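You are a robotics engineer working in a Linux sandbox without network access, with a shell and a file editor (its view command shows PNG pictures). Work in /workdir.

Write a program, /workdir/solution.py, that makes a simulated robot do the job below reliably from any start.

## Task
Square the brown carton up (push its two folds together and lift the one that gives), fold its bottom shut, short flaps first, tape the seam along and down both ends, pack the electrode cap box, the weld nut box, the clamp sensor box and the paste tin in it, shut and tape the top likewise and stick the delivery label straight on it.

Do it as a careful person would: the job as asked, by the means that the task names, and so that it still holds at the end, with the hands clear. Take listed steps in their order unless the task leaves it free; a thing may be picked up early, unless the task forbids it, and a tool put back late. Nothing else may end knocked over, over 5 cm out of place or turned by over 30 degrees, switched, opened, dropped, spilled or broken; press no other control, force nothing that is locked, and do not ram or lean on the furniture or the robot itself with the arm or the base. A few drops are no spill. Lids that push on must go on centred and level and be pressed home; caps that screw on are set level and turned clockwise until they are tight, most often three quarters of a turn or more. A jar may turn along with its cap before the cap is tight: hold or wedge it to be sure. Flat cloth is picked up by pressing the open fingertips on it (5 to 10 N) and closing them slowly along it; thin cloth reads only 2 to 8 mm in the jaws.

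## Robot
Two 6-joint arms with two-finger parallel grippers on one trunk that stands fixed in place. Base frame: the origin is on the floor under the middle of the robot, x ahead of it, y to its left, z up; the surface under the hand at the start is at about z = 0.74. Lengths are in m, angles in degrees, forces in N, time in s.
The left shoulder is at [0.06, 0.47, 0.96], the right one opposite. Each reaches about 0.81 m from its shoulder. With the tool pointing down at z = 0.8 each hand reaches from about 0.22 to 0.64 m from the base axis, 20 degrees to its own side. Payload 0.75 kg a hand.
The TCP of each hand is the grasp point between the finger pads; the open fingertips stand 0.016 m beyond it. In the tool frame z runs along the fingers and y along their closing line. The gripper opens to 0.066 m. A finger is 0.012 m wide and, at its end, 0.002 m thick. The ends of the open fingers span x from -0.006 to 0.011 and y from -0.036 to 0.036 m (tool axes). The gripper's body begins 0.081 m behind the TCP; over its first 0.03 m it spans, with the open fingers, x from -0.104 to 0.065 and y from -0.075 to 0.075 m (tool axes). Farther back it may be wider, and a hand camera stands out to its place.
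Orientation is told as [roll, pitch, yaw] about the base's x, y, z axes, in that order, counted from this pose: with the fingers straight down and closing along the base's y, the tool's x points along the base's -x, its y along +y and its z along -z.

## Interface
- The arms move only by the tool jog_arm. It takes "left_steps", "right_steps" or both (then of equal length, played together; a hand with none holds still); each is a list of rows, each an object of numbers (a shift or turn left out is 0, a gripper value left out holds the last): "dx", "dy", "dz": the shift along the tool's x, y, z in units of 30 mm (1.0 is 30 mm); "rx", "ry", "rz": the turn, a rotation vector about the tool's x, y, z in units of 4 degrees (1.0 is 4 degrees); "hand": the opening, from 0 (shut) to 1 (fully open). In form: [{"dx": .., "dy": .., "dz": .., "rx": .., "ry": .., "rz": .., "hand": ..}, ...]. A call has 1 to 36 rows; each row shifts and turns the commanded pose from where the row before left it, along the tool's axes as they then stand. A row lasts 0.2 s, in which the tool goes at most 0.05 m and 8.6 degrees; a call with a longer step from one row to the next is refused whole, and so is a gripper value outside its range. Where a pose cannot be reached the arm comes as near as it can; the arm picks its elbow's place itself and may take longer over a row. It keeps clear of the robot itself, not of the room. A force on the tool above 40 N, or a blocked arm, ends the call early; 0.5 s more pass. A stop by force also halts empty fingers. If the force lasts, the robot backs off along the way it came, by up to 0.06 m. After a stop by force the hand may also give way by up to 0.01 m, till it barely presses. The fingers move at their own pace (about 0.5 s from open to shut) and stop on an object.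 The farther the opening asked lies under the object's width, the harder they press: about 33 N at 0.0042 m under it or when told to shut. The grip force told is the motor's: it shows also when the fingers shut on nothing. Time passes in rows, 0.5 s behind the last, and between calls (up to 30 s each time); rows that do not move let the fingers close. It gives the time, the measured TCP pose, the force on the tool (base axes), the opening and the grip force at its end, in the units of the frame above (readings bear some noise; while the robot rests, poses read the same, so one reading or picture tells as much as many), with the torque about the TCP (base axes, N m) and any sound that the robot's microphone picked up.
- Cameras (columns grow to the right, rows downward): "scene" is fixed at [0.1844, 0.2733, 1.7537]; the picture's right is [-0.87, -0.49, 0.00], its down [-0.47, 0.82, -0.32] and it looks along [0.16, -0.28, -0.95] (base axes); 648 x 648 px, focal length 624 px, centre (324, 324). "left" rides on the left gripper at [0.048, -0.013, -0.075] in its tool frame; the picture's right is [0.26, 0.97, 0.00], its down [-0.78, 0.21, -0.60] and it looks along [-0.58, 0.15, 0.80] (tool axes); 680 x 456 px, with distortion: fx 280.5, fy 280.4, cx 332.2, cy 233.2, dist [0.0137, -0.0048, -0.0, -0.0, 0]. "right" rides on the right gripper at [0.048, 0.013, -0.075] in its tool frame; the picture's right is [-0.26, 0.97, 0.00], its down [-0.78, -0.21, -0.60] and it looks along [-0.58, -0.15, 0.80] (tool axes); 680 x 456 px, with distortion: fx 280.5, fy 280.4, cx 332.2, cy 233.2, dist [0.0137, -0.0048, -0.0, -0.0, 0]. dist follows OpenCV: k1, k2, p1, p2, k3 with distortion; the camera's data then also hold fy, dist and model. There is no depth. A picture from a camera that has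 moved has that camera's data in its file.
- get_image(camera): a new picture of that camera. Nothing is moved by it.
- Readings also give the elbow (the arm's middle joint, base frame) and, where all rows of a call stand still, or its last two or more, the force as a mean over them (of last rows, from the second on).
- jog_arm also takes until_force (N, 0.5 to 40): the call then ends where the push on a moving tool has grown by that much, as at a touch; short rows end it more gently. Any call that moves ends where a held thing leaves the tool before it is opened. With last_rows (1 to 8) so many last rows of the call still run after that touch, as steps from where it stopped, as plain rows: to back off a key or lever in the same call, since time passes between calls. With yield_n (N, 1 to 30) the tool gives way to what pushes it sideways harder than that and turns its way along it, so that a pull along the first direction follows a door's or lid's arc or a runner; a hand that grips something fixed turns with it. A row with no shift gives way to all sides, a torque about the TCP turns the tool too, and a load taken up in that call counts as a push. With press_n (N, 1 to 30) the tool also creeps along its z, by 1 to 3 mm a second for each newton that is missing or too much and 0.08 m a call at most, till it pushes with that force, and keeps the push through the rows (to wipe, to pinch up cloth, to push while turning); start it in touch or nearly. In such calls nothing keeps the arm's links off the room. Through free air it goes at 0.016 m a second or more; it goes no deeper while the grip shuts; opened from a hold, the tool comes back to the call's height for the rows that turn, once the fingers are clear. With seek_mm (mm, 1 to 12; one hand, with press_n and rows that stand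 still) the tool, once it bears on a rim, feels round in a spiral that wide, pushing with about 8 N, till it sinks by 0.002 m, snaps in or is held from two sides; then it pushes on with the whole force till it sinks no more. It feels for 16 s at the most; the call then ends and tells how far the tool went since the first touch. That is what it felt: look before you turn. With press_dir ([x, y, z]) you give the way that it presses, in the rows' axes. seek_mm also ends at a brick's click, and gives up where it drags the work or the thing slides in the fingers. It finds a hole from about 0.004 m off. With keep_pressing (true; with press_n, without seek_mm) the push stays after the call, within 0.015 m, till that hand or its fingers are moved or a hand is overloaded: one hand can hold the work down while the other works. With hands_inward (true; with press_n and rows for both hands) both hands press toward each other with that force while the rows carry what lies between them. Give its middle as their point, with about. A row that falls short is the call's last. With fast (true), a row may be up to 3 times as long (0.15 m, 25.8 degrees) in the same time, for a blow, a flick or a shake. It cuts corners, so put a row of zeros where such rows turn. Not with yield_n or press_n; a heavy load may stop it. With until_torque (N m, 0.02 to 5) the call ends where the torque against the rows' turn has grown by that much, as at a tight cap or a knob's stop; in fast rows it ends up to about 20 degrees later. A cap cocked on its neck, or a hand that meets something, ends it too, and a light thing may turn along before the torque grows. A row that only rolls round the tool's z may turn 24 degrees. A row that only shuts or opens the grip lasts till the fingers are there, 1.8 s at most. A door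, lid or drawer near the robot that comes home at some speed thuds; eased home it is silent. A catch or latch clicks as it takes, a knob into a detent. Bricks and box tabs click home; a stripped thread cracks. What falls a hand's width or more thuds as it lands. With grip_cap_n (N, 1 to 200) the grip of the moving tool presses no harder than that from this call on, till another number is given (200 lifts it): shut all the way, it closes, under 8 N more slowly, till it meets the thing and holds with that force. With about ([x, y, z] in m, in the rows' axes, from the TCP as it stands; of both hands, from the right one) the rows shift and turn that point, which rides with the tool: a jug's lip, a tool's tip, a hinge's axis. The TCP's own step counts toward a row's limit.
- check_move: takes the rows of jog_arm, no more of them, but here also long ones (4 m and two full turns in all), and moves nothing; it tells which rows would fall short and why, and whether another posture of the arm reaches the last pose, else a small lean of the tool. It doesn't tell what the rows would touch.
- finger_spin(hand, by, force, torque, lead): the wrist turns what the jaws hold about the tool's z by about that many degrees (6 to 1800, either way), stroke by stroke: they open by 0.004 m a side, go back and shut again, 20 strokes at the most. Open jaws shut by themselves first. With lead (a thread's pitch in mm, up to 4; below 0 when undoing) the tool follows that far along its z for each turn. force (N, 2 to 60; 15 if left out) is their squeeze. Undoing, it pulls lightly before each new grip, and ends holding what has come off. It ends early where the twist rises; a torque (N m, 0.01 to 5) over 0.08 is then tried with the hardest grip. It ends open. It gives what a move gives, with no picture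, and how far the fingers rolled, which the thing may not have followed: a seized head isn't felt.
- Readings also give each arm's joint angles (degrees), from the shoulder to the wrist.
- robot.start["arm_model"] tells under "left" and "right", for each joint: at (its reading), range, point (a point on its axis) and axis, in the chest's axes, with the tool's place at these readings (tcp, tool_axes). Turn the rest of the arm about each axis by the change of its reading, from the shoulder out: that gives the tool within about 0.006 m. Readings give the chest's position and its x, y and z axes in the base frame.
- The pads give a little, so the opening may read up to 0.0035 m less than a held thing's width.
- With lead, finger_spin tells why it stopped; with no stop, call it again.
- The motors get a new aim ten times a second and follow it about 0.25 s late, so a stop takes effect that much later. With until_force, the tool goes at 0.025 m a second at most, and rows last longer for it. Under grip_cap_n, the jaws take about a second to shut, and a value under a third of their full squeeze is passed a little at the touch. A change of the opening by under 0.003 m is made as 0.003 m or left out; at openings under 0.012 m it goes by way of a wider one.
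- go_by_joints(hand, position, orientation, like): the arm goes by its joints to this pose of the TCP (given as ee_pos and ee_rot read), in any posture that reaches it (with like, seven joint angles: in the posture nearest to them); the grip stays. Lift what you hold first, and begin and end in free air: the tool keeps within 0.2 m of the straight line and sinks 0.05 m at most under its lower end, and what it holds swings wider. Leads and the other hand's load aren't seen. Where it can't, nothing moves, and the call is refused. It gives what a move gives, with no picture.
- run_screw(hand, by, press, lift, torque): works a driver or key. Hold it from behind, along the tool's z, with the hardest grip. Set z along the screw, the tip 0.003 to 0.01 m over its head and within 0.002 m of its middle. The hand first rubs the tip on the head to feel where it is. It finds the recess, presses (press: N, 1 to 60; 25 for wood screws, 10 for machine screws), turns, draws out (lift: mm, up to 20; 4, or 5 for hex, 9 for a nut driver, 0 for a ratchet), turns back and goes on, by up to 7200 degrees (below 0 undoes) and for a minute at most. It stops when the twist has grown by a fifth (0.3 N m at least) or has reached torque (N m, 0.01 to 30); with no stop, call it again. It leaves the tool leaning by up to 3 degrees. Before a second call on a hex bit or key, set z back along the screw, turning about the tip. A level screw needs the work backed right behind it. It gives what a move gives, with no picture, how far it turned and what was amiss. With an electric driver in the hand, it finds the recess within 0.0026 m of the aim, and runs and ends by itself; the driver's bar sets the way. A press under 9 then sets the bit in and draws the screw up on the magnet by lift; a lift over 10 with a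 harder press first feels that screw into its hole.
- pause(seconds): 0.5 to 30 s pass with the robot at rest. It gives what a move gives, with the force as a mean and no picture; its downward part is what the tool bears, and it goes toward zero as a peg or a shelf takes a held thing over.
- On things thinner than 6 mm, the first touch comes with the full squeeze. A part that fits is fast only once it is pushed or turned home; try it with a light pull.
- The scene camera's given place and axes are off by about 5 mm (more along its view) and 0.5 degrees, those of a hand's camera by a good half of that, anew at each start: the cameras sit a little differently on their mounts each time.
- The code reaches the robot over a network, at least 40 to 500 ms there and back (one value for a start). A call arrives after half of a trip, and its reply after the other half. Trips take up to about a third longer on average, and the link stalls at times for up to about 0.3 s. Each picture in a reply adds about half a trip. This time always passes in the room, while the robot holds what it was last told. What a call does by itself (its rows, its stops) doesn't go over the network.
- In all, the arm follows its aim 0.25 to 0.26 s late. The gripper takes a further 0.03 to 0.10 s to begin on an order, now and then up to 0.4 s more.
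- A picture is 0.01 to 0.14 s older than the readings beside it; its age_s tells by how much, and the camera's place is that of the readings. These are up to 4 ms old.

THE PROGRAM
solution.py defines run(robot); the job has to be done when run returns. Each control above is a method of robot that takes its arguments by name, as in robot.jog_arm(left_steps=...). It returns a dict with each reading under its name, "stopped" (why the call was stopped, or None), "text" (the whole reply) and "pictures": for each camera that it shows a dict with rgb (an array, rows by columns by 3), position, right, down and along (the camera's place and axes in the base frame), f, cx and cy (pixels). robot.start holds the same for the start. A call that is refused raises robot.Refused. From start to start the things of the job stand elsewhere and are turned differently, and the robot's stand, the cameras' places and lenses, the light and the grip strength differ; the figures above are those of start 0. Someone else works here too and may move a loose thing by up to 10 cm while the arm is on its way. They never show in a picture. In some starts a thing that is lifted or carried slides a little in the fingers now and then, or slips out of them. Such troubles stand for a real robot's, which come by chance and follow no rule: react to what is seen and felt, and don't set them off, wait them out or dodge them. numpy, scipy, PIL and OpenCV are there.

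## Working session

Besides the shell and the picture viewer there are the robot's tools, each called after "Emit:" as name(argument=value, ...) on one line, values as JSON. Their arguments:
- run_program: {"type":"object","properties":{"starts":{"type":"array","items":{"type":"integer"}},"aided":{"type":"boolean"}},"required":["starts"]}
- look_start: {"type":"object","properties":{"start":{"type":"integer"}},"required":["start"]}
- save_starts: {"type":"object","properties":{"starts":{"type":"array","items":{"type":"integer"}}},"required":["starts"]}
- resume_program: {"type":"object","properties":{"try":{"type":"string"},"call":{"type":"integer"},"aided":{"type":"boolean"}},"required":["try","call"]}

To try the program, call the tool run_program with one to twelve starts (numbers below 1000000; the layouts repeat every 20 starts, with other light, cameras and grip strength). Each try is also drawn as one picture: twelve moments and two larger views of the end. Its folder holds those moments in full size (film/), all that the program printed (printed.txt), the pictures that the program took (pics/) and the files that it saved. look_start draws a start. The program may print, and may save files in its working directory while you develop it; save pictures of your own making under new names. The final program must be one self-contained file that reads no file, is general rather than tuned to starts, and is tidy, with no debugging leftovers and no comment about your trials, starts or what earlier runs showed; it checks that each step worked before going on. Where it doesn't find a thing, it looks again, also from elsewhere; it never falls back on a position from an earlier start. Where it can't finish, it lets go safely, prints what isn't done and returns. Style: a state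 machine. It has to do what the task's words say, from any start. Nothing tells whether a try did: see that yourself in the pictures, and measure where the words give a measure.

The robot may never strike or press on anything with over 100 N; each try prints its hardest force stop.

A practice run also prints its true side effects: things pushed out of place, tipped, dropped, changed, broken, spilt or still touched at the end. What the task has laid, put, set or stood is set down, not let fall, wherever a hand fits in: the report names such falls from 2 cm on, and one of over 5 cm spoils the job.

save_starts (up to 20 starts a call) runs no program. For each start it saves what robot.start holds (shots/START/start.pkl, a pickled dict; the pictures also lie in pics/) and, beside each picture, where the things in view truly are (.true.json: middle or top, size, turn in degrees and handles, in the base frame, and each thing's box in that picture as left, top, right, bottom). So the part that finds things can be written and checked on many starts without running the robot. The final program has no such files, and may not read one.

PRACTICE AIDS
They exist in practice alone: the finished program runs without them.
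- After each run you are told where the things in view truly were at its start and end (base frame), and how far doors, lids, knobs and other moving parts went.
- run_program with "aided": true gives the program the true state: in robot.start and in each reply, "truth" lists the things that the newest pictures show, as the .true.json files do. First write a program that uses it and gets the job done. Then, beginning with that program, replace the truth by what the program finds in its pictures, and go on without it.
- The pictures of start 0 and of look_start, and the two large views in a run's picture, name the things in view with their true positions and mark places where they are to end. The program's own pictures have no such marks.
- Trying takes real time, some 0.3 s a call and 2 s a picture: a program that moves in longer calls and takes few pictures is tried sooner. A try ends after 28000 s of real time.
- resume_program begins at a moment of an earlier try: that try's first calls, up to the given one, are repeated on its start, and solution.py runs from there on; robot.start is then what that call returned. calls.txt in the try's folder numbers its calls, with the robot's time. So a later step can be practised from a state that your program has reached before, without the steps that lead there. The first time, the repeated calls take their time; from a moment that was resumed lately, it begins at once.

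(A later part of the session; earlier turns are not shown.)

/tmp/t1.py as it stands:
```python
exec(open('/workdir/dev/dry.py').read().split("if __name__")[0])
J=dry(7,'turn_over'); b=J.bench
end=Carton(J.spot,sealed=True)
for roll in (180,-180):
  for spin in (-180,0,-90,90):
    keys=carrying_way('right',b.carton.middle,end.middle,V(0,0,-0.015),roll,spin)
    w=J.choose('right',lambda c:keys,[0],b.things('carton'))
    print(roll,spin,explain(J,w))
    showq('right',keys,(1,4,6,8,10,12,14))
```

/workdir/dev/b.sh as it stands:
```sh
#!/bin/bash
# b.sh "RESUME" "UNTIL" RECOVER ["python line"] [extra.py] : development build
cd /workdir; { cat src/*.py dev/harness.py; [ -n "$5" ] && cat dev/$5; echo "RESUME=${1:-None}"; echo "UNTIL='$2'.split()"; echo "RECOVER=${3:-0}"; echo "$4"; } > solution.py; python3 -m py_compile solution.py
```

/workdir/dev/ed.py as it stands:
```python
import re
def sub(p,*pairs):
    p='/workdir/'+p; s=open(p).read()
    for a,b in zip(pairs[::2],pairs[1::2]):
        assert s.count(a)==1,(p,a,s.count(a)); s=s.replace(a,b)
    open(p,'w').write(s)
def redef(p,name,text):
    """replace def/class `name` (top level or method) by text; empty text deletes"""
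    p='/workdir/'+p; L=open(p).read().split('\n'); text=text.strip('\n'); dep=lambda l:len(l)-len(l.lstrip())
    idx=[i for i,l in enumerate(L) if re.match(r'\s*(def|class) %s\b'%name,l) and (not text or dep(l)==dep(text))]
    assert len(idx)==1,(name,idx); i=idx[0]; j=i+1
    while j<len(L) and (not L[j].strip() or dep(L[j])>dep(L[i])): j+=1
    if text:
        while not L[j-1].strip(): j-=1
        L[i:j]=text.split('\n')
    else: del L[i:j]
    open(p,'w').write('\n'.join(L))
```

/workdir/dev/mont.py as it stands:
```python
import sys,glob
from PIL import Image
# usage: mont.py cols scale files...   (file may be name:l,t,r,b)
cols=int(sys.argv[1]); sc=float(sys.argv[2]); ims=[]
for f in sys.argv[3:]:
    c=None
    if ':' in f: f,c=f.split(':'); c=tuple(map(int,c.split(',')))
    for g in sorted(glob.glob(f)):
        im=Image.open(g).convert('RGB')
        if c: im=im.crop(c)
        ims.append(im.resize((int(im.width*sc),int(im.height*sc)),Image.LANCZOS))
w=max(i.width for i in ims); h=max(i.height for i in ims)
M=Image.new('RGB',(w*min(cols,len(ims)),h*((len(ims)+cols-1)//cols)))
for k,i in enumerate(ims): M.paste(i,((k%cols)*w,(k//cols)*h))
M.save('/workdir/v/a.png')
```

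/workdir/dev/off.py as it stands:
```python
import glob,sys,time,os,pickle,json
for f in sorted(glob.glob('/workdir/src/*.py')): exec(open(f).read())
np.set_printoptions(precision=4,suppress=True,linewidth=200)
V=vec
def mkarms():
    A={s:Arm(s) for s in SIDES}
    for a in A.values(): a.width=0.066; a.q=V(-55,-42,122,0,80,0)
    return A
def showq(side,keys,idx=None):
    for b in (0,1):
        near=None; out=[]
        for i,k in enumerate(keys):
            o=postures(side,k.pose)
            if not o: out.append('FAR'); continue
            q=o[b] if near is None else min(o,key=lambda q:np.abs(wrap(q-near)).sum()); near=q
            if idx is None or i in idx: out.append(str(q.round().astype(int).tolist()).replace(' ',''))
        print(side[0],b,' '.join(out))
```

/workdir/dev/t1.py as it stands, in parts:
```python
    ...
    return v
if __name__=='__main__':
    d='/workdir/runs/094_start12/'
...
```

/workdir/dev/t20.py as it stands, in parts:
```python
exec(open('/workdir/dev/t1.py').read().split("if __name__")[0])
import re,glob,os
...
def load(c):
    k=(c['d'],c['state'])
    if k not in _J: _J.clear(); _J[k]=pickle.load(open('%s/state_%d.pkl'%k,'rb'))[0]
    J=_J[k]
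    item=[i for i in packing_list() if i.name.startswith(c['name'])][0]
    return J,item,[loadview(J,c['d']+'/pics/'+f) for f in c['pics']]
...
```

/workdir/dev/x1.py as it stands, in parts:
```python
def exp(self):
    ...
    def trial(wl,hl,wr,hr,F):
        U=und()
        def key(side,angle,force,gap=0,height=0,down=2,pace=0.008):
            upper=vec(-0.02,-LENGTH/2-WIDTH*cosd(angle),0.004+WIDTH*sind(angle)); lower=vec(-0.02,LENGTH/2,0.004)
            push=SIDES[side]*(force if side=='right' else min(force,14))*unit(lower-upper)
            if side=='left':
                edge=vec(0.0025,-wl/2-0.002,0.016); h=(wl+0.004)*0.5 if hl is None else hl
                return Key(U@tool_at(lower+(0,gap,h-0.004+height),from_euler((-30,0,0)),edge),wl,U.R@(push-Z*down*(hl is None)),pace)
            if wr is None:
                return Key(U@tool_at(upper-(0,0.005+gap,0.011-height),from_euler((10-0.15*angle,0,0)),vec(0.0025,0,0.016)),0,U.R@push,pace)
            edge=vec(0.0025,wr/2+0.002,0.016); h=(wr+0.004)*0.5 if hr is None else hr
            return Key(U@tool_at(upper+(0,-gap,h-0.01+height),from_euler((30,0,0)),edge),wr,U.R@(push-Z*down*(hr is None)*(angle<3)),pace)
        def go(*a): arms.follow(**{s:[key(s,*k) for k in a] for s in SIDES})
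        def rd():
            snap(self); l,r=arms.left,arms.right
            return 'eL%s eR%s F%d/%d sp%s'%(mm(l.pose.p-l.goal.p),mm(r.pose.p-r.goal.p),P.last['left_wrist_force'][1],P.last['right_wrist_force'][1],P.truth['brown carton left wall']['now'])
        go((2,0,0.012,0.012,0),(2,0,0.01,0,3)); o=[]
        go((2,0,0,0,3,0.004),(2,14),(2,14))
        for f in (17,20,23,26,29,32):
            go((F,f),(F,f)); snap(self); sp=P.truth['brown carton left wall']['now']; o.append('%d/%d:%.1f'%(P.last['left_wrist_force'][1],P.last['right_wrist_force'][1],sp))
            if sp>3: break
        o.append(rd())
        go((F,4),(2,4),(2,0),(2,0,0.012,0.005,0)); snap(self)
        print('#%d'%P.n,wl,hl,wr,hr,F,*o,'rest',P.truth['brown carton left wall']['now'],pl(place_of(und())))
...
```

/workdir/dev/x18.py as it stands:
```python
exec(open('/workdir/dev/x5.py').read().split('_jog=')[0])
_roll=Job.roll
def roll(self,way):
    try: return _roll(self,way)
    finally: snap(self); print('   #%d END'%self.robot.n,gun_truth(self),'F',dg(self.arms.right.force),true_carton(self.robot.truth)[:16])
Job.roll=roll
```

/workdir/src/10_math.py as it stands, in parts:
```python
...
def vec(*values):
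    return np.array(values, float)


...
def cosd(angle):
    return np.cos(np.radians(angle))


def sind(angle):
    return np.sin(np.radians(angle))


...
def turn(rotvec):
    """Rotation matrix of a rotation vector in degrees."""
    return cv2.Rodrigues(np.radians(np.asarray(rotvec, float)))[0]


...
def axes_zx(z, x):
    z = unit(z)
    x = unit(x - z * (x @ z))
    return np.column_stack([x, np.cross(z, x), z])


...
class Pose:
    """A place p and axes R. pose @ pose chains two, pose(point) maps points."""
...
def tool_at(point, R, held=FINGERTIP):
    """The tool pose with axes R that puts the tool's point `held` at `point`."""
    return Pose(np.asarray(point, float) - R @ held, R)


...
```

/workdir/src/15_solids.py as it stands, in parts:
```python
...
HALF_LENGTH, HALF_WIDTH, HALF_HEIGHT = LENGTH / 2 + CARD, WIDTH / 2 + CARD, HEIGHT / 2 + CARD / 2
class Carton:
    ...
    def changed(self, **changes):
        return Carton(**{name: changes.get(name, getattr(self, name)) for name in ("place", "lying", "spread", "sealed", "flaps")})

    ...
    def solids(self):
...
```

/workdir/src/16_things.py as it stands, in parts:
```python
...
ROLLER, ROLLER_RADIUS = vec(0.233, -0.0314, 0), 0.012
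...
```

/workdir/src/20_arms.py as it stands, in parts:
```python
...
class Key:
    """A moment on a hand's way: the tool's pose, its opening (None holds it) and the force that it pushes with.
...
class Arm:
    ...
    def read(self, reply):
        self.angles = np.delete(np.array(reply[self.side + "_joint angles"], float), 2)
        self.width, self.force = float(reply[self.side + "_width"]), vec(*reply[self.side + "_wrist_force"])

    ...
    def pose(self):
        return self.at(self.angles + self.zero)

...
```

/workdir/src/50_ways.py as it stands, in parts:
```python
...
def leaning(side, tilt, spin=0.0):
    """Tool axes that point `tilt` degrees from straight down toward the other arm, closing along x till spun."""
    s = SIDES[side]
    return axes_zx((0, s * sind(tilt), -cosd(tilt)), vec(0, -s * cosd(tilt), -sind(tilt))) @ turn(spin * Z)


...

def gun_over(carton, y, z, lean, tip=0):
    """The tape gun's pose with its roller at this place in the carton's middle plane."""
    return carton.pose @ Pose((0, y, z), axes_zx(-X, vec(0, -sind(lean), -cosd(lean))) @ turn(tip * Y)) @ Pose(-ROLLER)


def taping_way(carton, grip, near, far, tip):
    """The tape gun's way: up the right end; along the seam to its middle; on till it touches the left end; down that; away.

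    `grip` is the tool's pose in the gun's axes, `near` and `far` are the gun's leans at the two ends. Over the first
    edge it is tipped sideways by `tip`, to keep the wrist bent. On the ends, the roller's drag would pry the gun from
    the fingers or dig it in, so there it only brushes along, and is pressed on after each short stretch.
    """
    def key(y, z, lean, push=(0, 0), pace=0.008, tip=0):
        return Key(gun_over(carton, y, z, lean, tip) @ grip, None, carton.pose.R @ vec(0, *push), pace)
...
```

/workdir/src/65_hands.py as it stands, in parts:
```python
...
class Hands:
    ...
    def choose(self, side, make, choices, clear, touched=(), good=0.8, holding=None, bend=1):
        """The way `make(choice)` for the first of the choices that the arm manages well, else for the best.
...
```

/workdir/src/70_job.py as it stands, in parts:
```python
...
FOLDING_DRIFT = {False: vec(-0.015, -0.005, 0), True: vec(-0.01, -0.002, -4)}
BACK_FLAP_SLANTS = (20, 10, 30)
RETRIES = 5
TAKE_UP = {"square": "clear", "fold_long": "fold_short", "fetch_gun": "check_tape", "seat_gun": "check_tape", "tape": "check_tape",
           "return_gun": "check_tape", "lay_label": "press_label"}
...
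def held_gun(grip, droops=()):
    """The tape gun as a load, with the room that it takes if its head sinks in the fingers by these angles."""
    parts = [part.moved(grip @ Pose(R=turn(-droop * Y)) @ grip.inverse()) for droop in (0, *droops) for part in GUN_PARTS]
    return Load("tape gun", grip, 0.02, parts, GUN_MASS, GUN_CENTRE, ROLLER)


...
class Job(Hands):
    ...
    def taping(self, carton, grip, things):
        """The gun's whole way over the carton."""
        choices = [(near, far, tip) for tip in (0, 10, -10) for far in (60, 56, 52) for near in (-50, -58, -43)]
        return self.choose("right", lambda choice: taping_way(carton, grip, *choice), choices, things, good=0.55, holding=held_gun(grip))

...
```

```bash
cd /workdir; cat > /tmp/e1.py <<'EOF'
exec(open('/workdir/dev/ed.py').read())
redef('src/50_ways.py','gun_over','''def gun_over(carton, y, z, lean, tip=0):
    """The tape gun's pose with its roller at this place in the carton's middle plane."""
    return carton.pose @ Pose((0, y, z), turn(tip * Y) @ axes_zx(-X, vec(0, -sind(lean), -cosd(lean)))) @ Pose(-ROLLER)
''')
redef('src/50_ways.py','taping_way','''def taping_way(carton, grip, near, far, near_tip, far_tip):
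    """The tape gun's way: up the right end; along the seam to its middle; on till it touches the left end; down that; away.

    `grip` is the tool's pose in the gun's axes, `near` and `far` are the gun's leans at the two ends. It is tipped sideways
    over the first edge to keep the wrist bent, and on the left end to keep the wrist up. On the ends, the roller's drag would
    pry the gun from the fingers or dig it in, so there it bears lightly, and is pressed on after each short stretch.
    """
    def key(y, z, lean, push=(0, 0), pace=0.008, tip=0):
        tip += far_tip * np.clip(lean / far, 0, 1)
        return Key(gun_over(carton, y, z, lean, tip) @ grip, None, carton.pose.R @ vec(0, *push), pace)

    end, top = HALF_LENGTH + ROLLER_RADIUS, HALF_HEIGHT + ROLLER_RADIUS
    stations = HALF_HEIGHT - vec(0.016, 0.029, 0.042, 0.055)
    low = stations[-1]
    rising = [key(-end - 0.03, HALF_HEIGHT - 0.035, near)]
    for z in HALF_HEIGHT - vec(0.037, 0.028, 0.019, 0.01, 0.002):
        rising += [key(-end - 0.002, z, near, pace=0.005), key(-end, z, near, (9, -2)), key(-end, z, near, (9, -2)), key(-end - 0.002, z, near)]
    along = [key(-end, top, near, (5, 3), 0.005), key(-end + 0.004, top + 0.01, near + 10, (4, 3), 0.004, near_tip),
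             key(-HALF_LENGTH + 0.01, top + 0.01, -15, (3, 0), 0.004, near_tip), key(-HALF_LENGTH + 0.014, top, -5, (2, -9), 0.004),
             key(0, top, -5, (1, -9))]
    corner = [(HALF_LENGTH + 0.02 * cosd(angle), HALF_HEIGHT + 0.02 * sind(angle)) for angle in (75, 45, 15)]
    onward = [key(HALF_LENGTH - 0.008, top, -5, (1, -9))]
    onward += [key(y, z, lean, pace=0.004) for (y, z), lean in zip(corner, np.linspace(-5, far, 5)[1:4])]
    onward += [key(end + 0.01, stations[0], far, pace=0.005), key(end, stations[0], far, (-7, 0), 0.004)]
    down = []
    for above, below in zip(stations, stations[1:]):
        down += [key(end, above, far, (-2, 0)), key(end, below, far, (-3, 0), 0.004), key(end + 0.005, below, far, pace=0.004),
                 key(end, below, far, (-7, 0), 0.003)]
    away = [key(end + 0.005, low, far), key(end + 0.035, low + 0.01, 45), key(end + 0.06, low + 0.05, 25),
            key(end + 0.06, top + 0.1, 0, pace=0.012)]
    return [rising, along, onward, down, away]
''')
sub('src/70_job.py','choices = [(near, far, tip) for tip in (0, 10, -10) for far in (60, 56, 52) for near in (-50, -58, -43)]',
 'choices = [(near, far, near_tip, far_tip) for far, far_tip in FAR_LEANS for near_tip in (0, -10, 10) for near in (-50, -58, -43)]',
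 'BACK_FLAP_SLANTS = (20, 10, 30)\n','BACK_FLAP_SLANTS = (20, 10, 30)\nFAR_LEANS = ((76, 0), (76, 10), (70, 10), (60, 0), (52, 0))\n')
EOF
python /tmp/e1.py
cat > dev/t25.py <<'EOF'
exec(open('/workdir/dev/t1.py').read().split("if __name__")[0])
import glob,re
for s in (31,29,39,21,20,28,36,37,23,25):
    d='/workdir/runs/113_start%d/'%s
    ns=[int(n) for n in re.findall(r'#(\d+) .* == tape',open(d+'log.txt').read())]
    for n in {ns[0],ns[-1]}:
        J=pickle.load(open(d+'state_%d.pkl'%n,'rb'))[0]; b=J.bench; c=b.carton.changed(flaps=[90]*4); grip=J.arms.right.load.grip
        things=b.things('carton'); out=[]
        for far in (70,76,82):
            for tip in (-10,0,10,20):
                w=J.choose('right',lambda _:taping_way(c,grip,-50,far,0,tip)[2:],[0],things,holding=held_gun(grip))
                out.append('%d/%d:%.1f'%(far,tip,w.merit))
        print(s,int(c.sealed),c.place.round(3),*out)
EOF
python dev/t25.py
```

```text
31 0 [ 0.359 -0.205 12.695] 70/-10:1.0 70/0:1.0 70/10:1.0 70/20:1.0 76/-10:0.8 76/0:1.0 76/10:1.0 76/20:0.8 82/-10:-0.0 82/0:0.9 82/10:1.0 82/20:0.7
31 0 [ 0.37  -0.213 15.118] 70/-10:1.0 70/0:1.0 70/10:1.0 70/20:1.0 76/-10:0.7 76/0:1.0 76/10:1.0 76/20:1.0 82/-10:-0.2 82/0:0.9 82/10:1.0 82/20:1.0
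29 1 [ 0.384 -0.201 15.457] 70/-10:-2.1 70/0:0.2 70/10:0.8 70/20:1.0 76/-10:-inf 76/0:-0.9 76/10:0.5 76/20:0.7 82/-10:-inf 82/0:-inf 82/10:-0.3 82/20:0.4
29 0 [ 0.359 -0.2   13.709] 70/-10:1.0 70/0:1.0 70/10:1.0 70/20:1.0 76/-10:0.8 76/0:1.0 76/10:1.0 76/20:0.9 82/-10:-0.2 82/0:1.0 82/10:1.0 82/20:0.8
39 0 [ 0.383 -0.191 14.493] 70/-10:1.0 70/0:1.0 70/10:1.0 70/20:0.7 76/-10:0.8 76/0:1.0 76/10:1.0 76/20:0.6 82/-10:0.4 82/0:0.8 82/10:1.0 82/20:0.5
39 0 [ 0.37  -0.189 16.703] 70/-10:1.0 70/0:1.0 70/10:1.0 70/20:0.8 76/-10:0.8 76/0:1.0 76/10:1.0 76/20:0.7 82/-10:-0.4 82/0:0.9 82/10:1.0 82/20:0.6
21 0 [ 0.367 -0.198 13.836] 70/-10:1.0 70/0:1.0 70/10:1.0 70/20:0.8 76/-10:0.7 76/0:1.0 76/10:1.0 76/20:0.7 82/-10:0.0 82/0:0.8 82/10:1.0 82/20:0.6
21 1 [ 0.373 -0.2   17.001] 70/-10:-2.8 70/0:-0.9 70/10:-0.2 70/20:0.6 76/-10:-3.9 76/0:-1.3 76/10:-0.7 76/20:-0.2 82/-10:-inf 82/0:-2.4 82/10:-0.9 82/20:-0.8
20 0 [ 0.36  -0.199 12.745] 70/-10:1.0 70/0:1.0 70/10:1.0 70/20:1.0 76/-10:0.7 76/0:1.0 76/10:1.0 76/20:1.0 82/-10:-0.0 82/0:0.9 82/10:1.0 82/20:0.9
20 1 [ 0.382 -0.179 15.512] 70/-10:-2.8 70/0:-0.2 70/10:0.6 70/20:1.0 76/-10:-inf 76/0:-1.2 76/10:0.4 76/20:0.8 82/-10:-inf 82/0:-inf 82/10:-0.5 82/20:0.3
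28 1 [ 0.391 -0.167 14.949] 70/-10:-3.0 70/0:-0.4 70/10:0.6 70/20:0.7 76/-10:-inf 76/0:-1.4 76/10:0.3 76/20:0.4 82/-10:-inf 82/0:-inf 82/10:-0.5 82/20:0.2
28 0 [ 0.364 -0.199 15.561] 70/-10:1.0 70/0:1.0 70/10:1.0 70/20:1.0 76/-10:0.5 76/0:1.0 76/10:1.0 76/20:1.0 82/-10:-0.3 82/0:0.7 82/10:1.0 82/20:1.0
36 0 [ 0.361 -0.199 10.214] 70/-10:0.8 70/0:0.7 70/10:0.2 70/20:-0.6 76/-10:0.4 76/0:0.4 76/10:-0.1 76/20:-0.9 82/-10:-inf 82/0:-0.0 82/10:-0.4 82/20:-1.1
36 1 [ 0.382 -0.185 16.625] 70/-10:-2.5 70/0:-0.1 70/10:0.4 70/20:1.0 76/-10:-inf 76/0:-1.1 76/10:0.1 76/20:0.5 82/-10:-inf 82/0:-inf 82/10:-0.5 82/20:0.0
37 0 [ 0.365 -0.197 16.016] 70/-10:1.0 70/0:1.0 70/10:1.0 70/20:0.9 76/-10:0.8 76/0:1.0 76/10:1.0 76/20:0.8 82/-10:-0.3 82/0:0.9 82/10:1.0 82/20:0.8
37 1 [ 0.385 -0.198 15.843] 70/-10:-2.1 70/0:0.1 70/10:0.7 70/20:0.9 76/-10:-inf 76/0:-0.9 76/10:0.3 76/20:0.6 82/-10:-inf 82/0:-inf 82/10:-0.3 82/20:0.3
23 0 [ 0.359 -0.203 11.217] 70/-10:1.0 70/0:1.0 70/10:1.0 70/20:0.4 76/-10:0.7 76/0:0.9 76/10:0.8 76/20:0.2 82/-10:0.3 82/0:0.6 82/10:0.6 82/20:0.1
25 0 [ 0.354 -0.195 14.722] 70/-10:1.0 70/0:1.0 70/10:1.0 70/20:1.0 76/-10:0.6 76/0:1.0 76/10:1.0 76/20:1.0 82/-10:-0.5 82/0:0.8 82/10:1.0 82/20:0.9
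```

```bash
cd /workdir; dev/b.sh "('113_start31',200)" "turn_over recover" 0 "FAR_LEANS=((76,20),)" x18.py
```

```text
(no output)
```

Emit:
resume_program(try="113_start31", call=200, aided=true)

```text
start 31: the program ran to its end; ended at 447 s after 14 calls; force stops 0; side effects: spares gun is still touched; picture: runs/117_start31/film.png
truly, at the start (base frame, m): brown carton middle [0.351, -0.153, 0.742], turned -99.0 degrees; electrode cap box middle [0.249, 0.062, 0.754], turned -1.0 degrees; brown carton inside top [0.307, -0.146, 0.828], turned -99.0 degrees; weld nut box middle [0.237, 0.143, 0.759], turned 21.0 degrees; clamp sensor box middle [0.391, 0.113, 0.757], turned 60.0 degrees; paste tin middle [0.281, 0.288, 0.758], turned -52.0 degrees; delivery label middle [0.539, 0.081, 0.815], turned -82.0 degrees; leaflet middle [0.606, -0.225, 0.873], turned -89.0 degrees; brown carton back top flap middle [0.416, -0.336, 0.752], turned to 0.0 degrees (shut 90.0, open 0.0); brown carton front top flap middle [0.444, -0.169, 0.742], turned to 0.0 degrees (shut 90.0, open 0.0); label feeder middle [0.565, 0.084, 0.777], turned -82.0 degrees; brown carton left top flap middle [0.446, -0.134, 0.749], turned to 0.0 degrees (shut 90.0, open 0.0); brown carton back wall middle [0.323, -0.321, 0.752], turned to 178.0 degrees (shut 90.0, open 0.0); brown carton left wall middle [0.357, -0.119, 0.749], turned to 2.0 degrees (shut 90.0, open 0.0); brown carton right top flap middle [0.406, -0.37, 0.745], turned to -0.0 degrees (shut 90.0, open 0.0); brown carton right wall middle [0.317, -0.356, 0.745], turned to 2.0 degrees (shut 90.0, open 0.0)
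truly, at the end (base frame, m): brown carton middle [0.274, -0.219, 0.876], turned -77.0 degrees; electrode cap box middle [0.249, 0.062, 0.754], turned -1.0 degrees; brown carton inside top [0.358, -0.2, 0.921], turned -77.0 degrees; weld nut box middle [0.237, 0.143, 0.759], turned 21.0 degrees; clamp sensor box middle [0.36, 0.2, 0.757], turned 0.0 degrees; paste tin middle [0.281, 0.288, 0.758], turned -52.0 degrees; brown carton left bottom flap middle [0.34, -0.126, 0.923], turned to 90.0 degrees (shut 90.0, open 0.0); red tape gun middle [0.373, -0.265, 1.073], turned 105.0 degrees; brown carton left wall middle [0.332, -0.084, 0.876], turned to 87.8 degrees (shut 90.0, open 0.0); brown carton front bottom flap middle [0.316, -0.209, 0.927], turned to 90.3 degrees (shut 90.0, open 0.0); brown carton back bottom flap middle [0.402, -0.196, 0.927], turned to 90.3 degrees (shut 90.0, open 0.0); brown carton back wall middle [0.444, -0.187, 0.876], turned to 92.2 degrees (shut 90.0, open 0.0); brown carton right bottom flap middle [0.378, -0.279, 0.923], turned to 90.0 degrees (shut 90.0, open 0.0); brown carton front top flap middle [0.272, -0.219, 0.783], turned to -1.9 degrees (shut 90.0, open 0.0); brown carton right wall middle [0.386, -0.322, 0.876], turned to 87.8 degrees (shut 90.0, open 0.0); brown carton right top flap middle [0.386, -0.322, 0.786], turned to -0.0 degrees (shut 90.0, open 0.0)
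truly, parts that move: brown carton back top flap turns from 90 (shut) to 0 (open) degrees: 0 at the start, 0 to 0 on the way, 0 at the end; brown carton front top flap turns from 90 (shut) to 0 (open) degrees: 0 at the start, -1.9 to 0 on the way, -1.9 at the end; brown carton left top flap turns from 90 (shut) to 0 (open) degrees: 0 at the start, 0 to 0 on the way, 0 at the end; brown carton back wall turns from 90 (shut) to 0 (open) degrees: 178 at the start, 92.2 to 178 on the way, 92.2 at the end; brown carton left wall turns from 90 (shut) to 0 (open) degrees: 2 at the start, 2 to 87.8 on the way, 87.8 at the end; brown carton right top flap turns from 90 (shut) to 0 (open) degrees: -0 at the start, -0 to -0 on the way, -0 at the end; brown carton right wall turns from 90 (shut) to 0 (open) degrees: 2 at the start, 2 to 87.8 on the way, 87.8 at the end; brown carton left bottom flap turns from 90 (shut) to 0 (open) degrees: 90 at the start, 90 to 90 on the way, 90 at the end
```

```bash
cd /workdir; cat runs/117_start31/log.txt | cut -c1-260
```

```text
#200 t0 cpu0 pic0 == tape
   #200 enter r 0.3 (-50,76,0,20)
   #204 t421 carton ok (359,-205,12.8) sp90 [95,90,94,90] | (359,-203,13.0) z876 sp87.8 b[90,90,90,90]
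   #204 t421 grip ok [-6,-2,3] [-0.   3.4 -0.1]
   #204 enter r 0.4 (-50,76,0,20)
   NOTE #206 t432 heard: rip, rip
   #208 END grip[-2,-1,2][0,4,2] w22.3 roller[-1,-148,41] est[-3,-137,46] goal[0,-138,50] F [-5,3,-3] (359,-203,12.6) 
   NOTE #209 t443 heard: rip, rip, rip, rip
   #210 END grip[-2,1,2][0,4,-1] w21.7 roller[-2,5,66] est[-4,7,60] goal[0,0,65] F [0,-7,4] (359,-203,12.6) 
   #211 enter l -0.1 (0.066,-37,74)
   FAILED #211 the left hand cannot get at its work ['tape', 'enter', 'enter']
(359,-203,12.8) z876 sp87.8 b[90,90,90,90]
end #214 t446 cpu1
```

```bash
cd /workdir; cat > dev/t26.py <<'EOF'
exec(open('/workdir/dev/t1.py').read().split("if __name__")[0])
import glob,re
def steadying_way2(carton, across, along, bearing, tilt):
    R = carton.pose.R @ turn(bearing * Z) @ leaning("left", tilt, -90)
    return [[Key(tool_at(carton.pose(across, along, HALF_HEIGHT + height), R), 0, -down * Z, pace)
             for height, down, pace in ((0.03, 0, 0.01), (0.005, 0, 0.008), (0.005, 15, 0.008))]]
for s in (31,29,21,28,36,37):
    d='/workdir/runs/113_start%d/'%s
    ns=[int(n) for n in re.findall(r'#(\d+) .* == tape',open(d+'log.txt').read())]
    for n in {ns[0],ns[-1]}:
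        J=pickle.load(open(d+'state_%d.pkl'%n,'rb'))[0]; b=J.bench; c=b.carton.changed(flaps=[90]*4); grip=J.arms.right.load.grip
        things=b.things('carton'); print(s,int(c.sealed),c.place.round(3))
        for far,tip in ((60,0),(70,0),(76,0),(70,10),(76,10),(70,20),(76,20)):
            w=J.choose('right',lambda _:taping_way(c,grip,-50,far,0,tip)[2:],[0],things,holding=held_gun(grip))
            gun=copy.copy(J.arms.right); sol=things+[so for q in (w.path or []) for so in gun.solids(q,0.02)]
            out=[]
            for bearing in (-24,-30,-37,-45,-52):
                out.append('%d:%.1f'%(bearing,J.choose('left',lambda ch:steadying_way2(c,*ch),[(0.066,0.098,bearing,t) for t in (74,70)],sol,good=2).merit))
            print('   %d/%d:%.1f'%(far,tip,w.merit),*out)
EOF
python dev/t26.py
```

```text
31 0 [ 0.359 -0.205 12.695]
   60/0:1.0 -24:0.6 -30:1.0 -37:0.7 -45:-1.2 -52:-inf
   70/0:1.0 -24:0.5 -30:1.0 -37:0.7 -45:-1.2 -52:-inf
   76/0:1.0 -24:0.6 -30:1.0 -37:0.7 -45:-1.2 -52:-inf
   70/10:1.0 -24:-0.4 -30:0.1 -37:0.5 -45:-1.2 -52:-inf
   76/10:1.0 -24:-0.3 -30:0.2 -37:0.5 -45:-1.2 -52:-inf
   70/20:1.0 -24:-1.0 -30:-0.7 -37:-0.3 -45:-1.2 -52:-inf
   76/20:0.8 -24:-0.9 -30:-0.5 -37:-0.1 -45:-1.2 -52:-inf
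31 0 [ 0.37  -0.213 15.118]
   60/0:1.0 -24:0.6 -30:1.0 -37:0.6 -45:-1.3 -52:-inf
   70/0:1.0 -24:0.6 -30:1.0 -37:0.6 -45:-1.3 -52:-inf
   76/0:1.0 -24:0.6 -30:1.0 -37:0.6 -45:-1.3 -52:-inf
   70/10:1.0 -24:-0.4 -30:0.1 -37:0.6 -45:-1.3 -52:-inf
   76/10:1.0 -24:-0.3 -30:0.2 -37:0.6 -45:-1.3 -52:-inf
   70/20:1.0 -24:-1.0 -30:-0.7 -37:-0.3 -45:-1.3 -52:-inf
   76/20:1.0 -24:-0.9 -30:-0.5 -37:-0.1 -45:-1.3 -52:-inf
29 1 [ 0.384 -0.201 15.457]
   60/0:0.7 -24:0.6 -30:0.4 -37:0.2 -45:-inf -52:-inf
   70/0:0.2 -24:0.6 -30:0.4 -37:0.2 -45:-inf -52:-inf
   76/0:-0.9 -24:0.6 -30:0.4 -37:0.2 -45:-inf -52:-inf
   70/10:0.8 -24:-0.4 -30:0.1 -37:0.2 -45:-inf -52:-inf
   76/10:0.5 -24:-0.3 -30:0.2 -37:0.2 -45:-inf -52:-inf
   70/20:1.0 -24:-1.0 -30:-0.7 -37:-0.3 -45:-inf -52:-inf
   76/20:0.7 -24:-0.9 -30:-0.5 -37:-0.1 -45:-inf -52:-inf
29 0 [ 0.359 -0.2   13.709]
   60/0:1.0 -24:0.6 -30:1.0 -37:1.0 -45:-0.5 -52:-inf
   70/0:1.0 -24:0.6 -30:1.0 -37:1.0 -45:-0.5 -52:-inf
   76/0:1.0 -24:0.6 -30:1.0 -37:1.0 -45:-0.5 -52:-inf
   70/10:1.0 -24:-0.4 -30:0.1 -37:0.7 -45:-0.5 -52:-inf
   76/10:1.0 -24:-0.3 -30:0.2 -37:0.6 -45:-0.5 -52:-inf
   70/20:1.0 -24:-1.0 -30:-0.7 -37:-0.3 -45:-0.5 -52:-inf
   76/20:0.9 -24:-0.9 -30:-0.5 -37:-0.1 -45:-0.5 -52:-inf
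21 0 [ 0.367 -0.198 13.836]
   60/0:1.0 -24:0.6 -30:1.0 -37:0.9 -45:-0.8 -52:-inf
   70/0:1.0 -24:0.6 -30:1.0 -37:0.9 -45:-0.8 -52:-inf
   76/0:1.0 -24:0.6 -30:1.0 -37:0.9 -45:-0.8 -52:-inf
   70/10:1.0 -24:-0.4 -30:0.1 -37:0.6 -45:-0.8 -52:-inf
   76/10:1.0 -24:-0.3 -30:0.2 -37:0.6 -45:-0.8 -52:-inf
   70/20:0.8 -24:-1.0 -30:-0.7 -37:-0.3 -45:-0.8 -52:-inf
   76/20:0.7 -24:-0.9 -30:-0.5 -37:-0.1 -45:-0.8 -52:-inf
21 1 [ 0.373 -0.2   17.001]
   60/0:-0.1 -24:0.6 -30:1.0 -37:0.6 -45:-inf -52:-inf
   70/0:-0.9 -24:0.6 -30:1.0 -37:0.6 -45:-inf -52:-inf
   76/0:-1.3 -24:0.6 -30:1.0 -37:0.6 -45:-inf -52:-inf
   70/10:-0.2 -24:-0.4 -30:0.1 -37:0.5 -45:-inf -52:-inf
   76/10:-0.7 -24:-0.3 -30:0.2 -37:0.6 -45:-inf -52:-inf
   70/20:0.6 -24:-1.0 -30:-0.7 -37:-0.3 -45:-inf -52:-inf
   76/20:-0.2 -24:-0.9 -30:-0.5 -37:-0.1 -45:-inf -52:-inf
28 1 [ 0.391 -0.167 14.949]
   60/0:1.0 -24:0.5 -30:1.0 -37:0.6 -45:-inf -52:-inf
   70/0:-0.4 -24:0.5 -30:1.0 -37:0.6 -45:-inf -52:-inf
   76/0:-1.4 -24:0.5 -30:1.0 -37:0.6 -45:-inf -52:-inf
   70/10:0.6 -24:-0.4 -30:0.0 -37:0.5 -45:-inf -52:-inf
   76/10:0.3 -24:-0.3 -30:0.2 -37:0.6 -45:-inf -52:-inf
   70/20:0.7 -24:-1.0 -30:-0.7 -37:-0.3 -45:-inf -52:-inf
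   76/20:0.4 -24:-0.9 -30:-0.5 -37:-0.1 -45:-inf -52:-inf
28 0 [ 0.364 -0.199 15.561]
   60/0:1.0 -24:0.6 -30:1.0 -37:1.0 -45:0.1 -52:-inf
   70/0:1.0 -24:0.6 -30:1.0 -37:1.0 -45:0.1 -52:-inf
   76/0:1.0 -24:0.6 -30:1.0 -37:1.0 -45:0.1 -52:-inf
   70/10:1.0 -24:-0.4 -30:0.1 -37:0.7 -45:0.1 -52:-inf
   76/10:1.0 -24:-0.3 -30:0.2 -37:0.8 -45:0.1 -52:-inf
   70/20:1.0 -24:-1.0 -30:-0.7 -37:-0.3 -45:0.1 -52:-inf
   76/20:1.0 -24:-0.9 -30:-0.5 -37:-0.1 -45:0.1 -52:-inf
36 0 [ 0.361 -0.199 10.214]
   60/0:1.0 -24:0.6 -30:0.9 -37:0.2 -45:-inf -52:-inf
   70/0:0.7 -24:0.2 -30:0.7 -37:0.2 -45:-inf -52:-inf
   76/0:0.4 -24:0.2 -30:0.7 -37:0.2 -45:-inf -52:-inf
   70/10:0.2 -24:-0.4 -30:-0.1 -37:0.0 -45:-inf -52:-inf
   76/10:-0.1 -24:-0.3 -30:-0.1 -37:-0.0 -45:-inf -52:-inf
   70/20:-0.6 -24:-1.0 -30:-0.7 -37:-0.3 -45:-inf -52:-inf
   76/20:-0.9 -24:-0.9 -30:-0.5 -37:-0.4 -45:-inf -52:-inf
36 1 [ 0.382 -0.185 16.625]
   60/0:0.6 -24:0.6 -30:1.0 -37:0.7 -45:0.1 -52:-inf
   70/0:-0.1 -24:0.6 -30:1.0 -37:0.7 -45:0.1 -52:-inf
   76/0:-1.1 -24:0.6 -30:1.0 -37:0.7 -45:0.1 -52:-inf
   70/10:0.4 -24:-0.4 -30:0.1 -37:0.6 -45:0.1 -52:-inf
   76/10:0.1 -24:-0.3 -30:0.2 -37:0.6 -45:0.1 -52:-inf
   70/20:1.0 -24:-1.0 -30:-0.7 -37:-0.3 -45:0.1 -52:-inf
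   76/20:0.5 -24:-0.9 -30:-0.5 -37:-0.1 -45:0.1 -52:-inf
37 0 [ 0.365 -0.197 16.016]
   60/0:1.0 -24:0.6 -30:1.0 -37:1.0 -45:-0.0 -52:-inf
   70/0:1.0 -24:0.6 -30:1.0 -37:1.0 -45:-0.0 -52:-inf
   76/0:1.0 -24:0.6 -30:1.0 -37:1.0 -45:-0.0 -52:-inf
   70/10:1.0 -24:-0.4 -30:0.1 -37:0.7 -45:-0.0 -52:-inf
   76/10:1.0 -24:-0.3 -30:0.2 -37:0.8 -45:-0.0 -52:-inf
   70/20:0.9 -24:-1.0 -30:-0.7 -37:-0.3 -45:-0.0 -52:-inf
   76/20:0.8 -24:-0.9 -30:-0.5 -37:-0.1 -45:-0.0 -52:-inf
37 1 [ 0.385 -0.198 15.843]
   60/0:0.5 -24:0.6 -30:0.8 -37:0.3 -45:-inf -52:-inf
   70/0:0.1 -24:0.6 -30:0.8 -37:0.3 -45:-inf -52:-inf
   76/0:-0.9 -24:0.6 -30:0.8 -37:0.3 -45:-inf -52:-inf
   70/10:0.7 -24:-0.4 -30:0.1 -37:0.3 -45:-inf -52:-inf
   76/10:0.3 -24:-0.3 -30:0.2 -37:0.3 -45:-inf -52:-inf
   70/20:0.9 -24:-1.0 -30:-0.7 -37:-0.3 -45:-inf -52:-inf
   76/20:0.6 -24:-0.9 -30:-0.5 -37:-0.1 -45:-inf -52:-inf
```

```bash
cd /workdir; dev/b.sh "('113_start31',200)" "turn_over recover" 0 "FAR_LEANS=((70,10),)" x18.py
```

```text
(no output)
```

Emit:
resume_program(try="113_start31", call=200, aided=true)

```text
start 31: the program ran to its end; ended at 522 s after 37 calls; force stops 0; side effects: none; picture: runs/118_start31/film.png
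truly, at the start (base frame, m): brown carton middle [0.351, -0.153, 0.742], turned -99.0 degrees; electrode cap box middle [0.249, 0.062, 0.754], turned -1.0 degrees; brown carton inside top [0.307, -0.146, 0.828], turned -99.0 degrees; weld nut box middle [0.237, 0.143, 0.759], turned 21.0 degrees; clamp sensor box middle [0.391, 0.113, 0.757], turned 60.0 degrees; paste tin middle [0.281, 0.288, 0.758], turned -52.0 degrees; delivery label middle [0.539, 0.081, 0.815], turned -82.0 degrees; leaflet middle [0.606, -0.225, 0.873], turned -89.0 degrees; brown carton back top flap middle [0.416, -0.336, 0.752], turned to 0.0 degrees (shut 90.0, open 0.0); brown carton front top flap middle [0.444, -0.169, 0.742], turned to 0.0 degrees (shut 90.0, open 0.0); label feeder middle [0.565, 0.084, 0.777], turned -82.0 degrees; brown carton left top flap middle [0.446, -0.134, 0.749], turned to 0.0 degrees (shut 90.0, open 0.0); brown carton back wall middle [0.323, -0.321, 0.752], turned to 178.0 degrees (shut 90.0, open 0.0); brown carton left wall middle [0.357, -0.119, 0.749], turned to 2.0 degrees (shut 90.0, open 0.0); brown carton right top flap middle [0.406, -0.37, 0.745], turned to -0.0 degrees (shut 90.0, open 0.0); brown carton right wall middle [0.317, -0.356, 0.745], turned to 2.0 degrees (shut 90.0, open 0.0)
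truly, at the end (base frame, m): brown carton middle [0.281, -0.227, 0.876], turned -74.0 degrees; brown carton inside top [0.365, -0.203, 0.921], turned -74.0 degrees; weld nut box middle [0.237, 0.143, 0.759], turned 21.0 degrees; clamp sensor box middle [0.36, 0.2, 0.757], turned 0.0 degrees; paste tin middle [0.281, 0.288, 0.758], turned -52.0 degrees; delivery label middle [0.539, 0.081, 0.815], turned -82.0 degrees; brown carton left wall middle [0.332, -0.089, 0.876], turned to 87.8 degrees (shut 90.0, open 0.0); brown carton right wall middle [0.399, -0.323, 0.876], turned to 87.8 degrees (shut 90.0, open 0.0); brown carton left bottom flap middle [0.343, -0.131, 0.923], turned to 89.9 degrees (shut 90.0, open 0.0); brown carton right bottom flap middle [0.389, -0.281, 0.923], turned to 89.9 degrees (shut 90.0, open 0.0); brown carton right top flap middle [0.399, -0.323, 0.787], turned to -0.0 degrees (shut 90.0, open 0.0); brown carton left top flap middle [0.332, -0.089, 0.787], turned to 0.0 degrees (shut 90.0, open 0.0); brown carton front bottom flap middle [0.323, -0.215, 0.927], turned to 90.2 degrees (shut 90.0, open 0.0); brown carton back bottom flap middle [0.409, -0.197, 0.927], turned to 90.2 degrees (shut 90.0, open 0.0); brown carton back wall middle [0.45, -0.185, 0.876], turned to 92.2 degrees (shut 90.0, open 0.0); red tape gun middle [0.433, -0.646, 0.769], turned -1.0 degrees
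truly, parts that move: brown carton back top flap turns from 90 (shut) to 0 (open) degrees: 0 at the start, 0 to 0 on the way, 0 at the end; brown carton front top flap turns from 90 (shut) to 0 (open) degrees: 0 at the start, -1.7 to 0 on the way, -0.7 at the end; brown carton left top flap turns from 90 (shut) to 0 (open) degrees: 0 at the start, 0 to 0 on the way, 0 at the end; brown carton back wall turns from 90 (shut) to 0 (open) degrees: 178 at the start, 92.2 to 178 on the way, 92.2 at the end; brown carton left wall turns from 90 (shut) to 0 (open) degrees: 2 at the start, 2 to 87.8 on the way, 87.8 at the end; brown carton right top flap turns from 90 (shut) to 0 (open) degrees: -0 at the start, -0 to -0 on the way, -0 at the end; brown carton right wall turns from 90 (shut) to 0 (open) degrees: 2 at the start, 2 to 87.8 on the way, 87.8 at the end; brown carton left bottom flap turns from 90 (shut) to 0 (open) degrees: 90 at the start, 89.9 to 90 on the way, 89.9 at the end
```

```bash
cd /workdir; cat runs/118_start31/log.txt | cut -c1-260
```

```text
#200 t0 cpu0 pic0 == tape
   #200 enter r 0.9 (-50,70,0,10)
   #204 t421 carton ok (359,-205,12.8) sp90 [95,90,94,90] | (359,-203,13.0) z876 sp87.8 b[90,90,90,90]
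   #204 t421 grip ok [-6,-2,2] [ 0.1  3.3 -0. ]
   #204 enter r 0.9 (-50,70,0,10)
   NOTE #206 t432 heard: rip, rip
   #208 END grip[-2,0,2][0,4,2] w22.3 roller[0,-147,42] est[-3,-137,46] goal[0,-138,50] F [-5,2,-6] (359,-203,12.6) 
   NOTE #209 t443 heard: rip, rip, rip, rip
   #210 END grip[-3,2,3][0,4,-2] w21.7 roller[-2,5,66] est[-3,7,61] goal[0,0,65] F [0,-7,4] (359,-203,12.6) 
   #211 enter l 0.5 (0.066,-37,74)
   NOTE #214 t463 heard: rip, rip, rip, rip
   #215 END grip[-3,1,2][0,4,-3] w22.3 roller[6,137,27] est[2,131,32] goal[0,136,37] F [2,24,-7] (362,-204,14.3) 
   NOTE #216 t470 heard: rip
   #217 END grip[-3,2,2][0,5,-5] w22.6 roller[8,137,-18] est[2,125,-10] goal[0,131,-2] F [1,22,-10] (366,-206,16.0) 
   NOTE #218 t475 heard: snap
   #219 END grip[-3,2,2][0,5,-2] w22.3 roller[7,198,165] est[-2,193,160] goal[0,191,165] F [2,15,-2] (366,-206,16.0) 
#220 t478 cpu1 pic8 == return_gun
   #220 enter r 1.0 (P[50,0,5][0,0,180],0)
#227 t508 cpu1 pic8 == check_tape
   #232 t515 carton ok (366,-205,15.7) sp88 [95,90,97,90] | (366,-206,16.0) z876 sp87.8 b[90,90,90,90]
{'seam': [[0.02, 0.1, 0.09], [0.02, 0.12, 0.16], [0.01, 0.56, 0.24], [0.07, 0.51, 0.34], [0.08, 0.57, 0.39], [0.1, 0.61, 0.42], [0.1, 0.62, 0.46], [0.09, 0.61, 0.48]], 'left end': [[0, 0.39, 0], [0, 0.4, 0]], 'right end': [[0.01, 0, 0.3], [0.17, 0, 0.28]]}
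hold_shut: there is no tape on the seam
#237 t520 cpu2 pic14 == recover
end #237 t520 cpu2
```

```bash
cd /workdir; ls runs/118_start31/pics | tail -8; sed -n '/def untaped/,/^    def /p' src/60_bench.py; python dev/mont.py 2 1.0 $(ls runs/118_start31/pics/*.png | tail -3)
```

```text
268_right.json
268_right.png
271_scene.json
271_scene.png
272_left.json
272_left.png
273_right.json
273_right.png
    def untaped(self, views):
        """The parts of the seam and the end walls that, in all views which face them, look like the card beside them."""
        def contrast(view, point, normal):
            spots = self.carton.pose(point + np.outer(np.r_[-0.012:0.0121:0.004, -0.06:-0.039:0.005, 0.04:0.061:0.005], X))
            pixels = view.pixels(spots)
            if not view.shows(pixels).all() or unit(view.pose.p - spots[0]) @ self.carton.pose.R @ normal < 0.2:
                return 0
            strip, *flanks = (np.median(part, 0) for part in np.split(sample(tones(view), pixels[None])[0], (7, 12)))
            return min(norm((strip - flank) * (1, 1, 0.4)) for flank in flanks)

        stations = {"seam": [(vec(0, y, HALF_HEIGHT), Z) for y in np.linspace(-0.105, 0.105, 8)],
                    **{side + " end": [(vec(0, -s * HALF_LENGTH, HALF_HEIGHT - depth), -s * Y) for depth in (0.015, 0.035)]
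                       for side, s in SIDES.items()}}
        print({part: [[round(contrast(view, *station),2) for view in views] for station in stations[part]] for part in stations})
        return [part for part in stations if any(max(contrast(view, *station) for view in views) < 0.12 for station in stations[part])]
```

View /workdir/v/a.png

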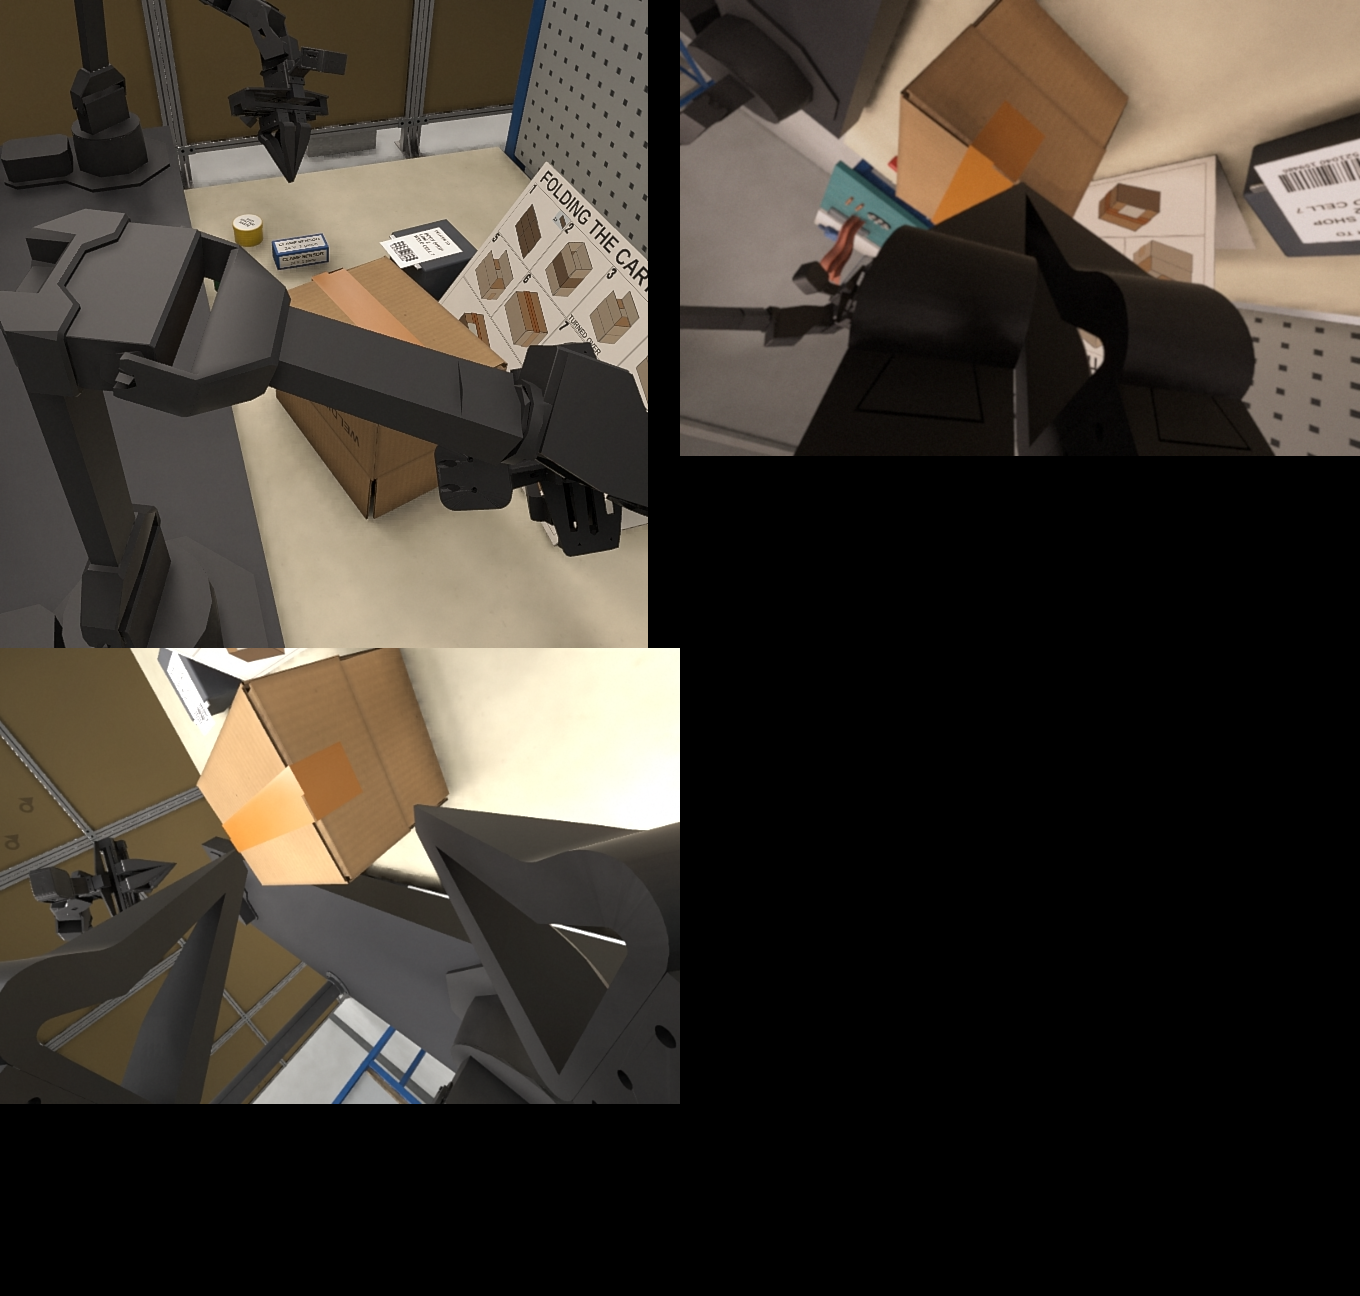

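```bash
cd /workdir; tail -22 runs/118_start31/calls.txt | cut -c1-200; ls runs/118_start31; python dev/mont.py 3 0.6 $(ls runs/118_start31/pics/*.png | tail -6)
```

```text
216 470.1 s jog_arm
217 470.2 s get_image
218 475.8 s jog_arm
219 476.0 s get_image
220 478.3 s jog_arm
221 485.5 s jog_arm
222 486.7 s go_by_joints
223 494.6 s jog_arm
224 500.3 s jog_arm
225 504.5 s jog_arm
226 506.0 s jog_arm
227 508.3 s jog_arm
228 512.0 s jog_arm
229 515.4 s jog_arm
230 515.5 s get_image
231 515.8 s get_image
232 516.0 s get_image
233 518.8 s jog_arm
234 520.9 s jog_arm
235 521.1 s get_image
236 521.3 s get_image
237 521.5 s get_image
calls.txt
carton_204.pkl
carton_232.pkl
film
film.png
grip_204.pkl
log.txt
pics
printed.txt
solution.py
state_200.pkl
state_220.pkl
state_227.pkl
state_237.pkl
```

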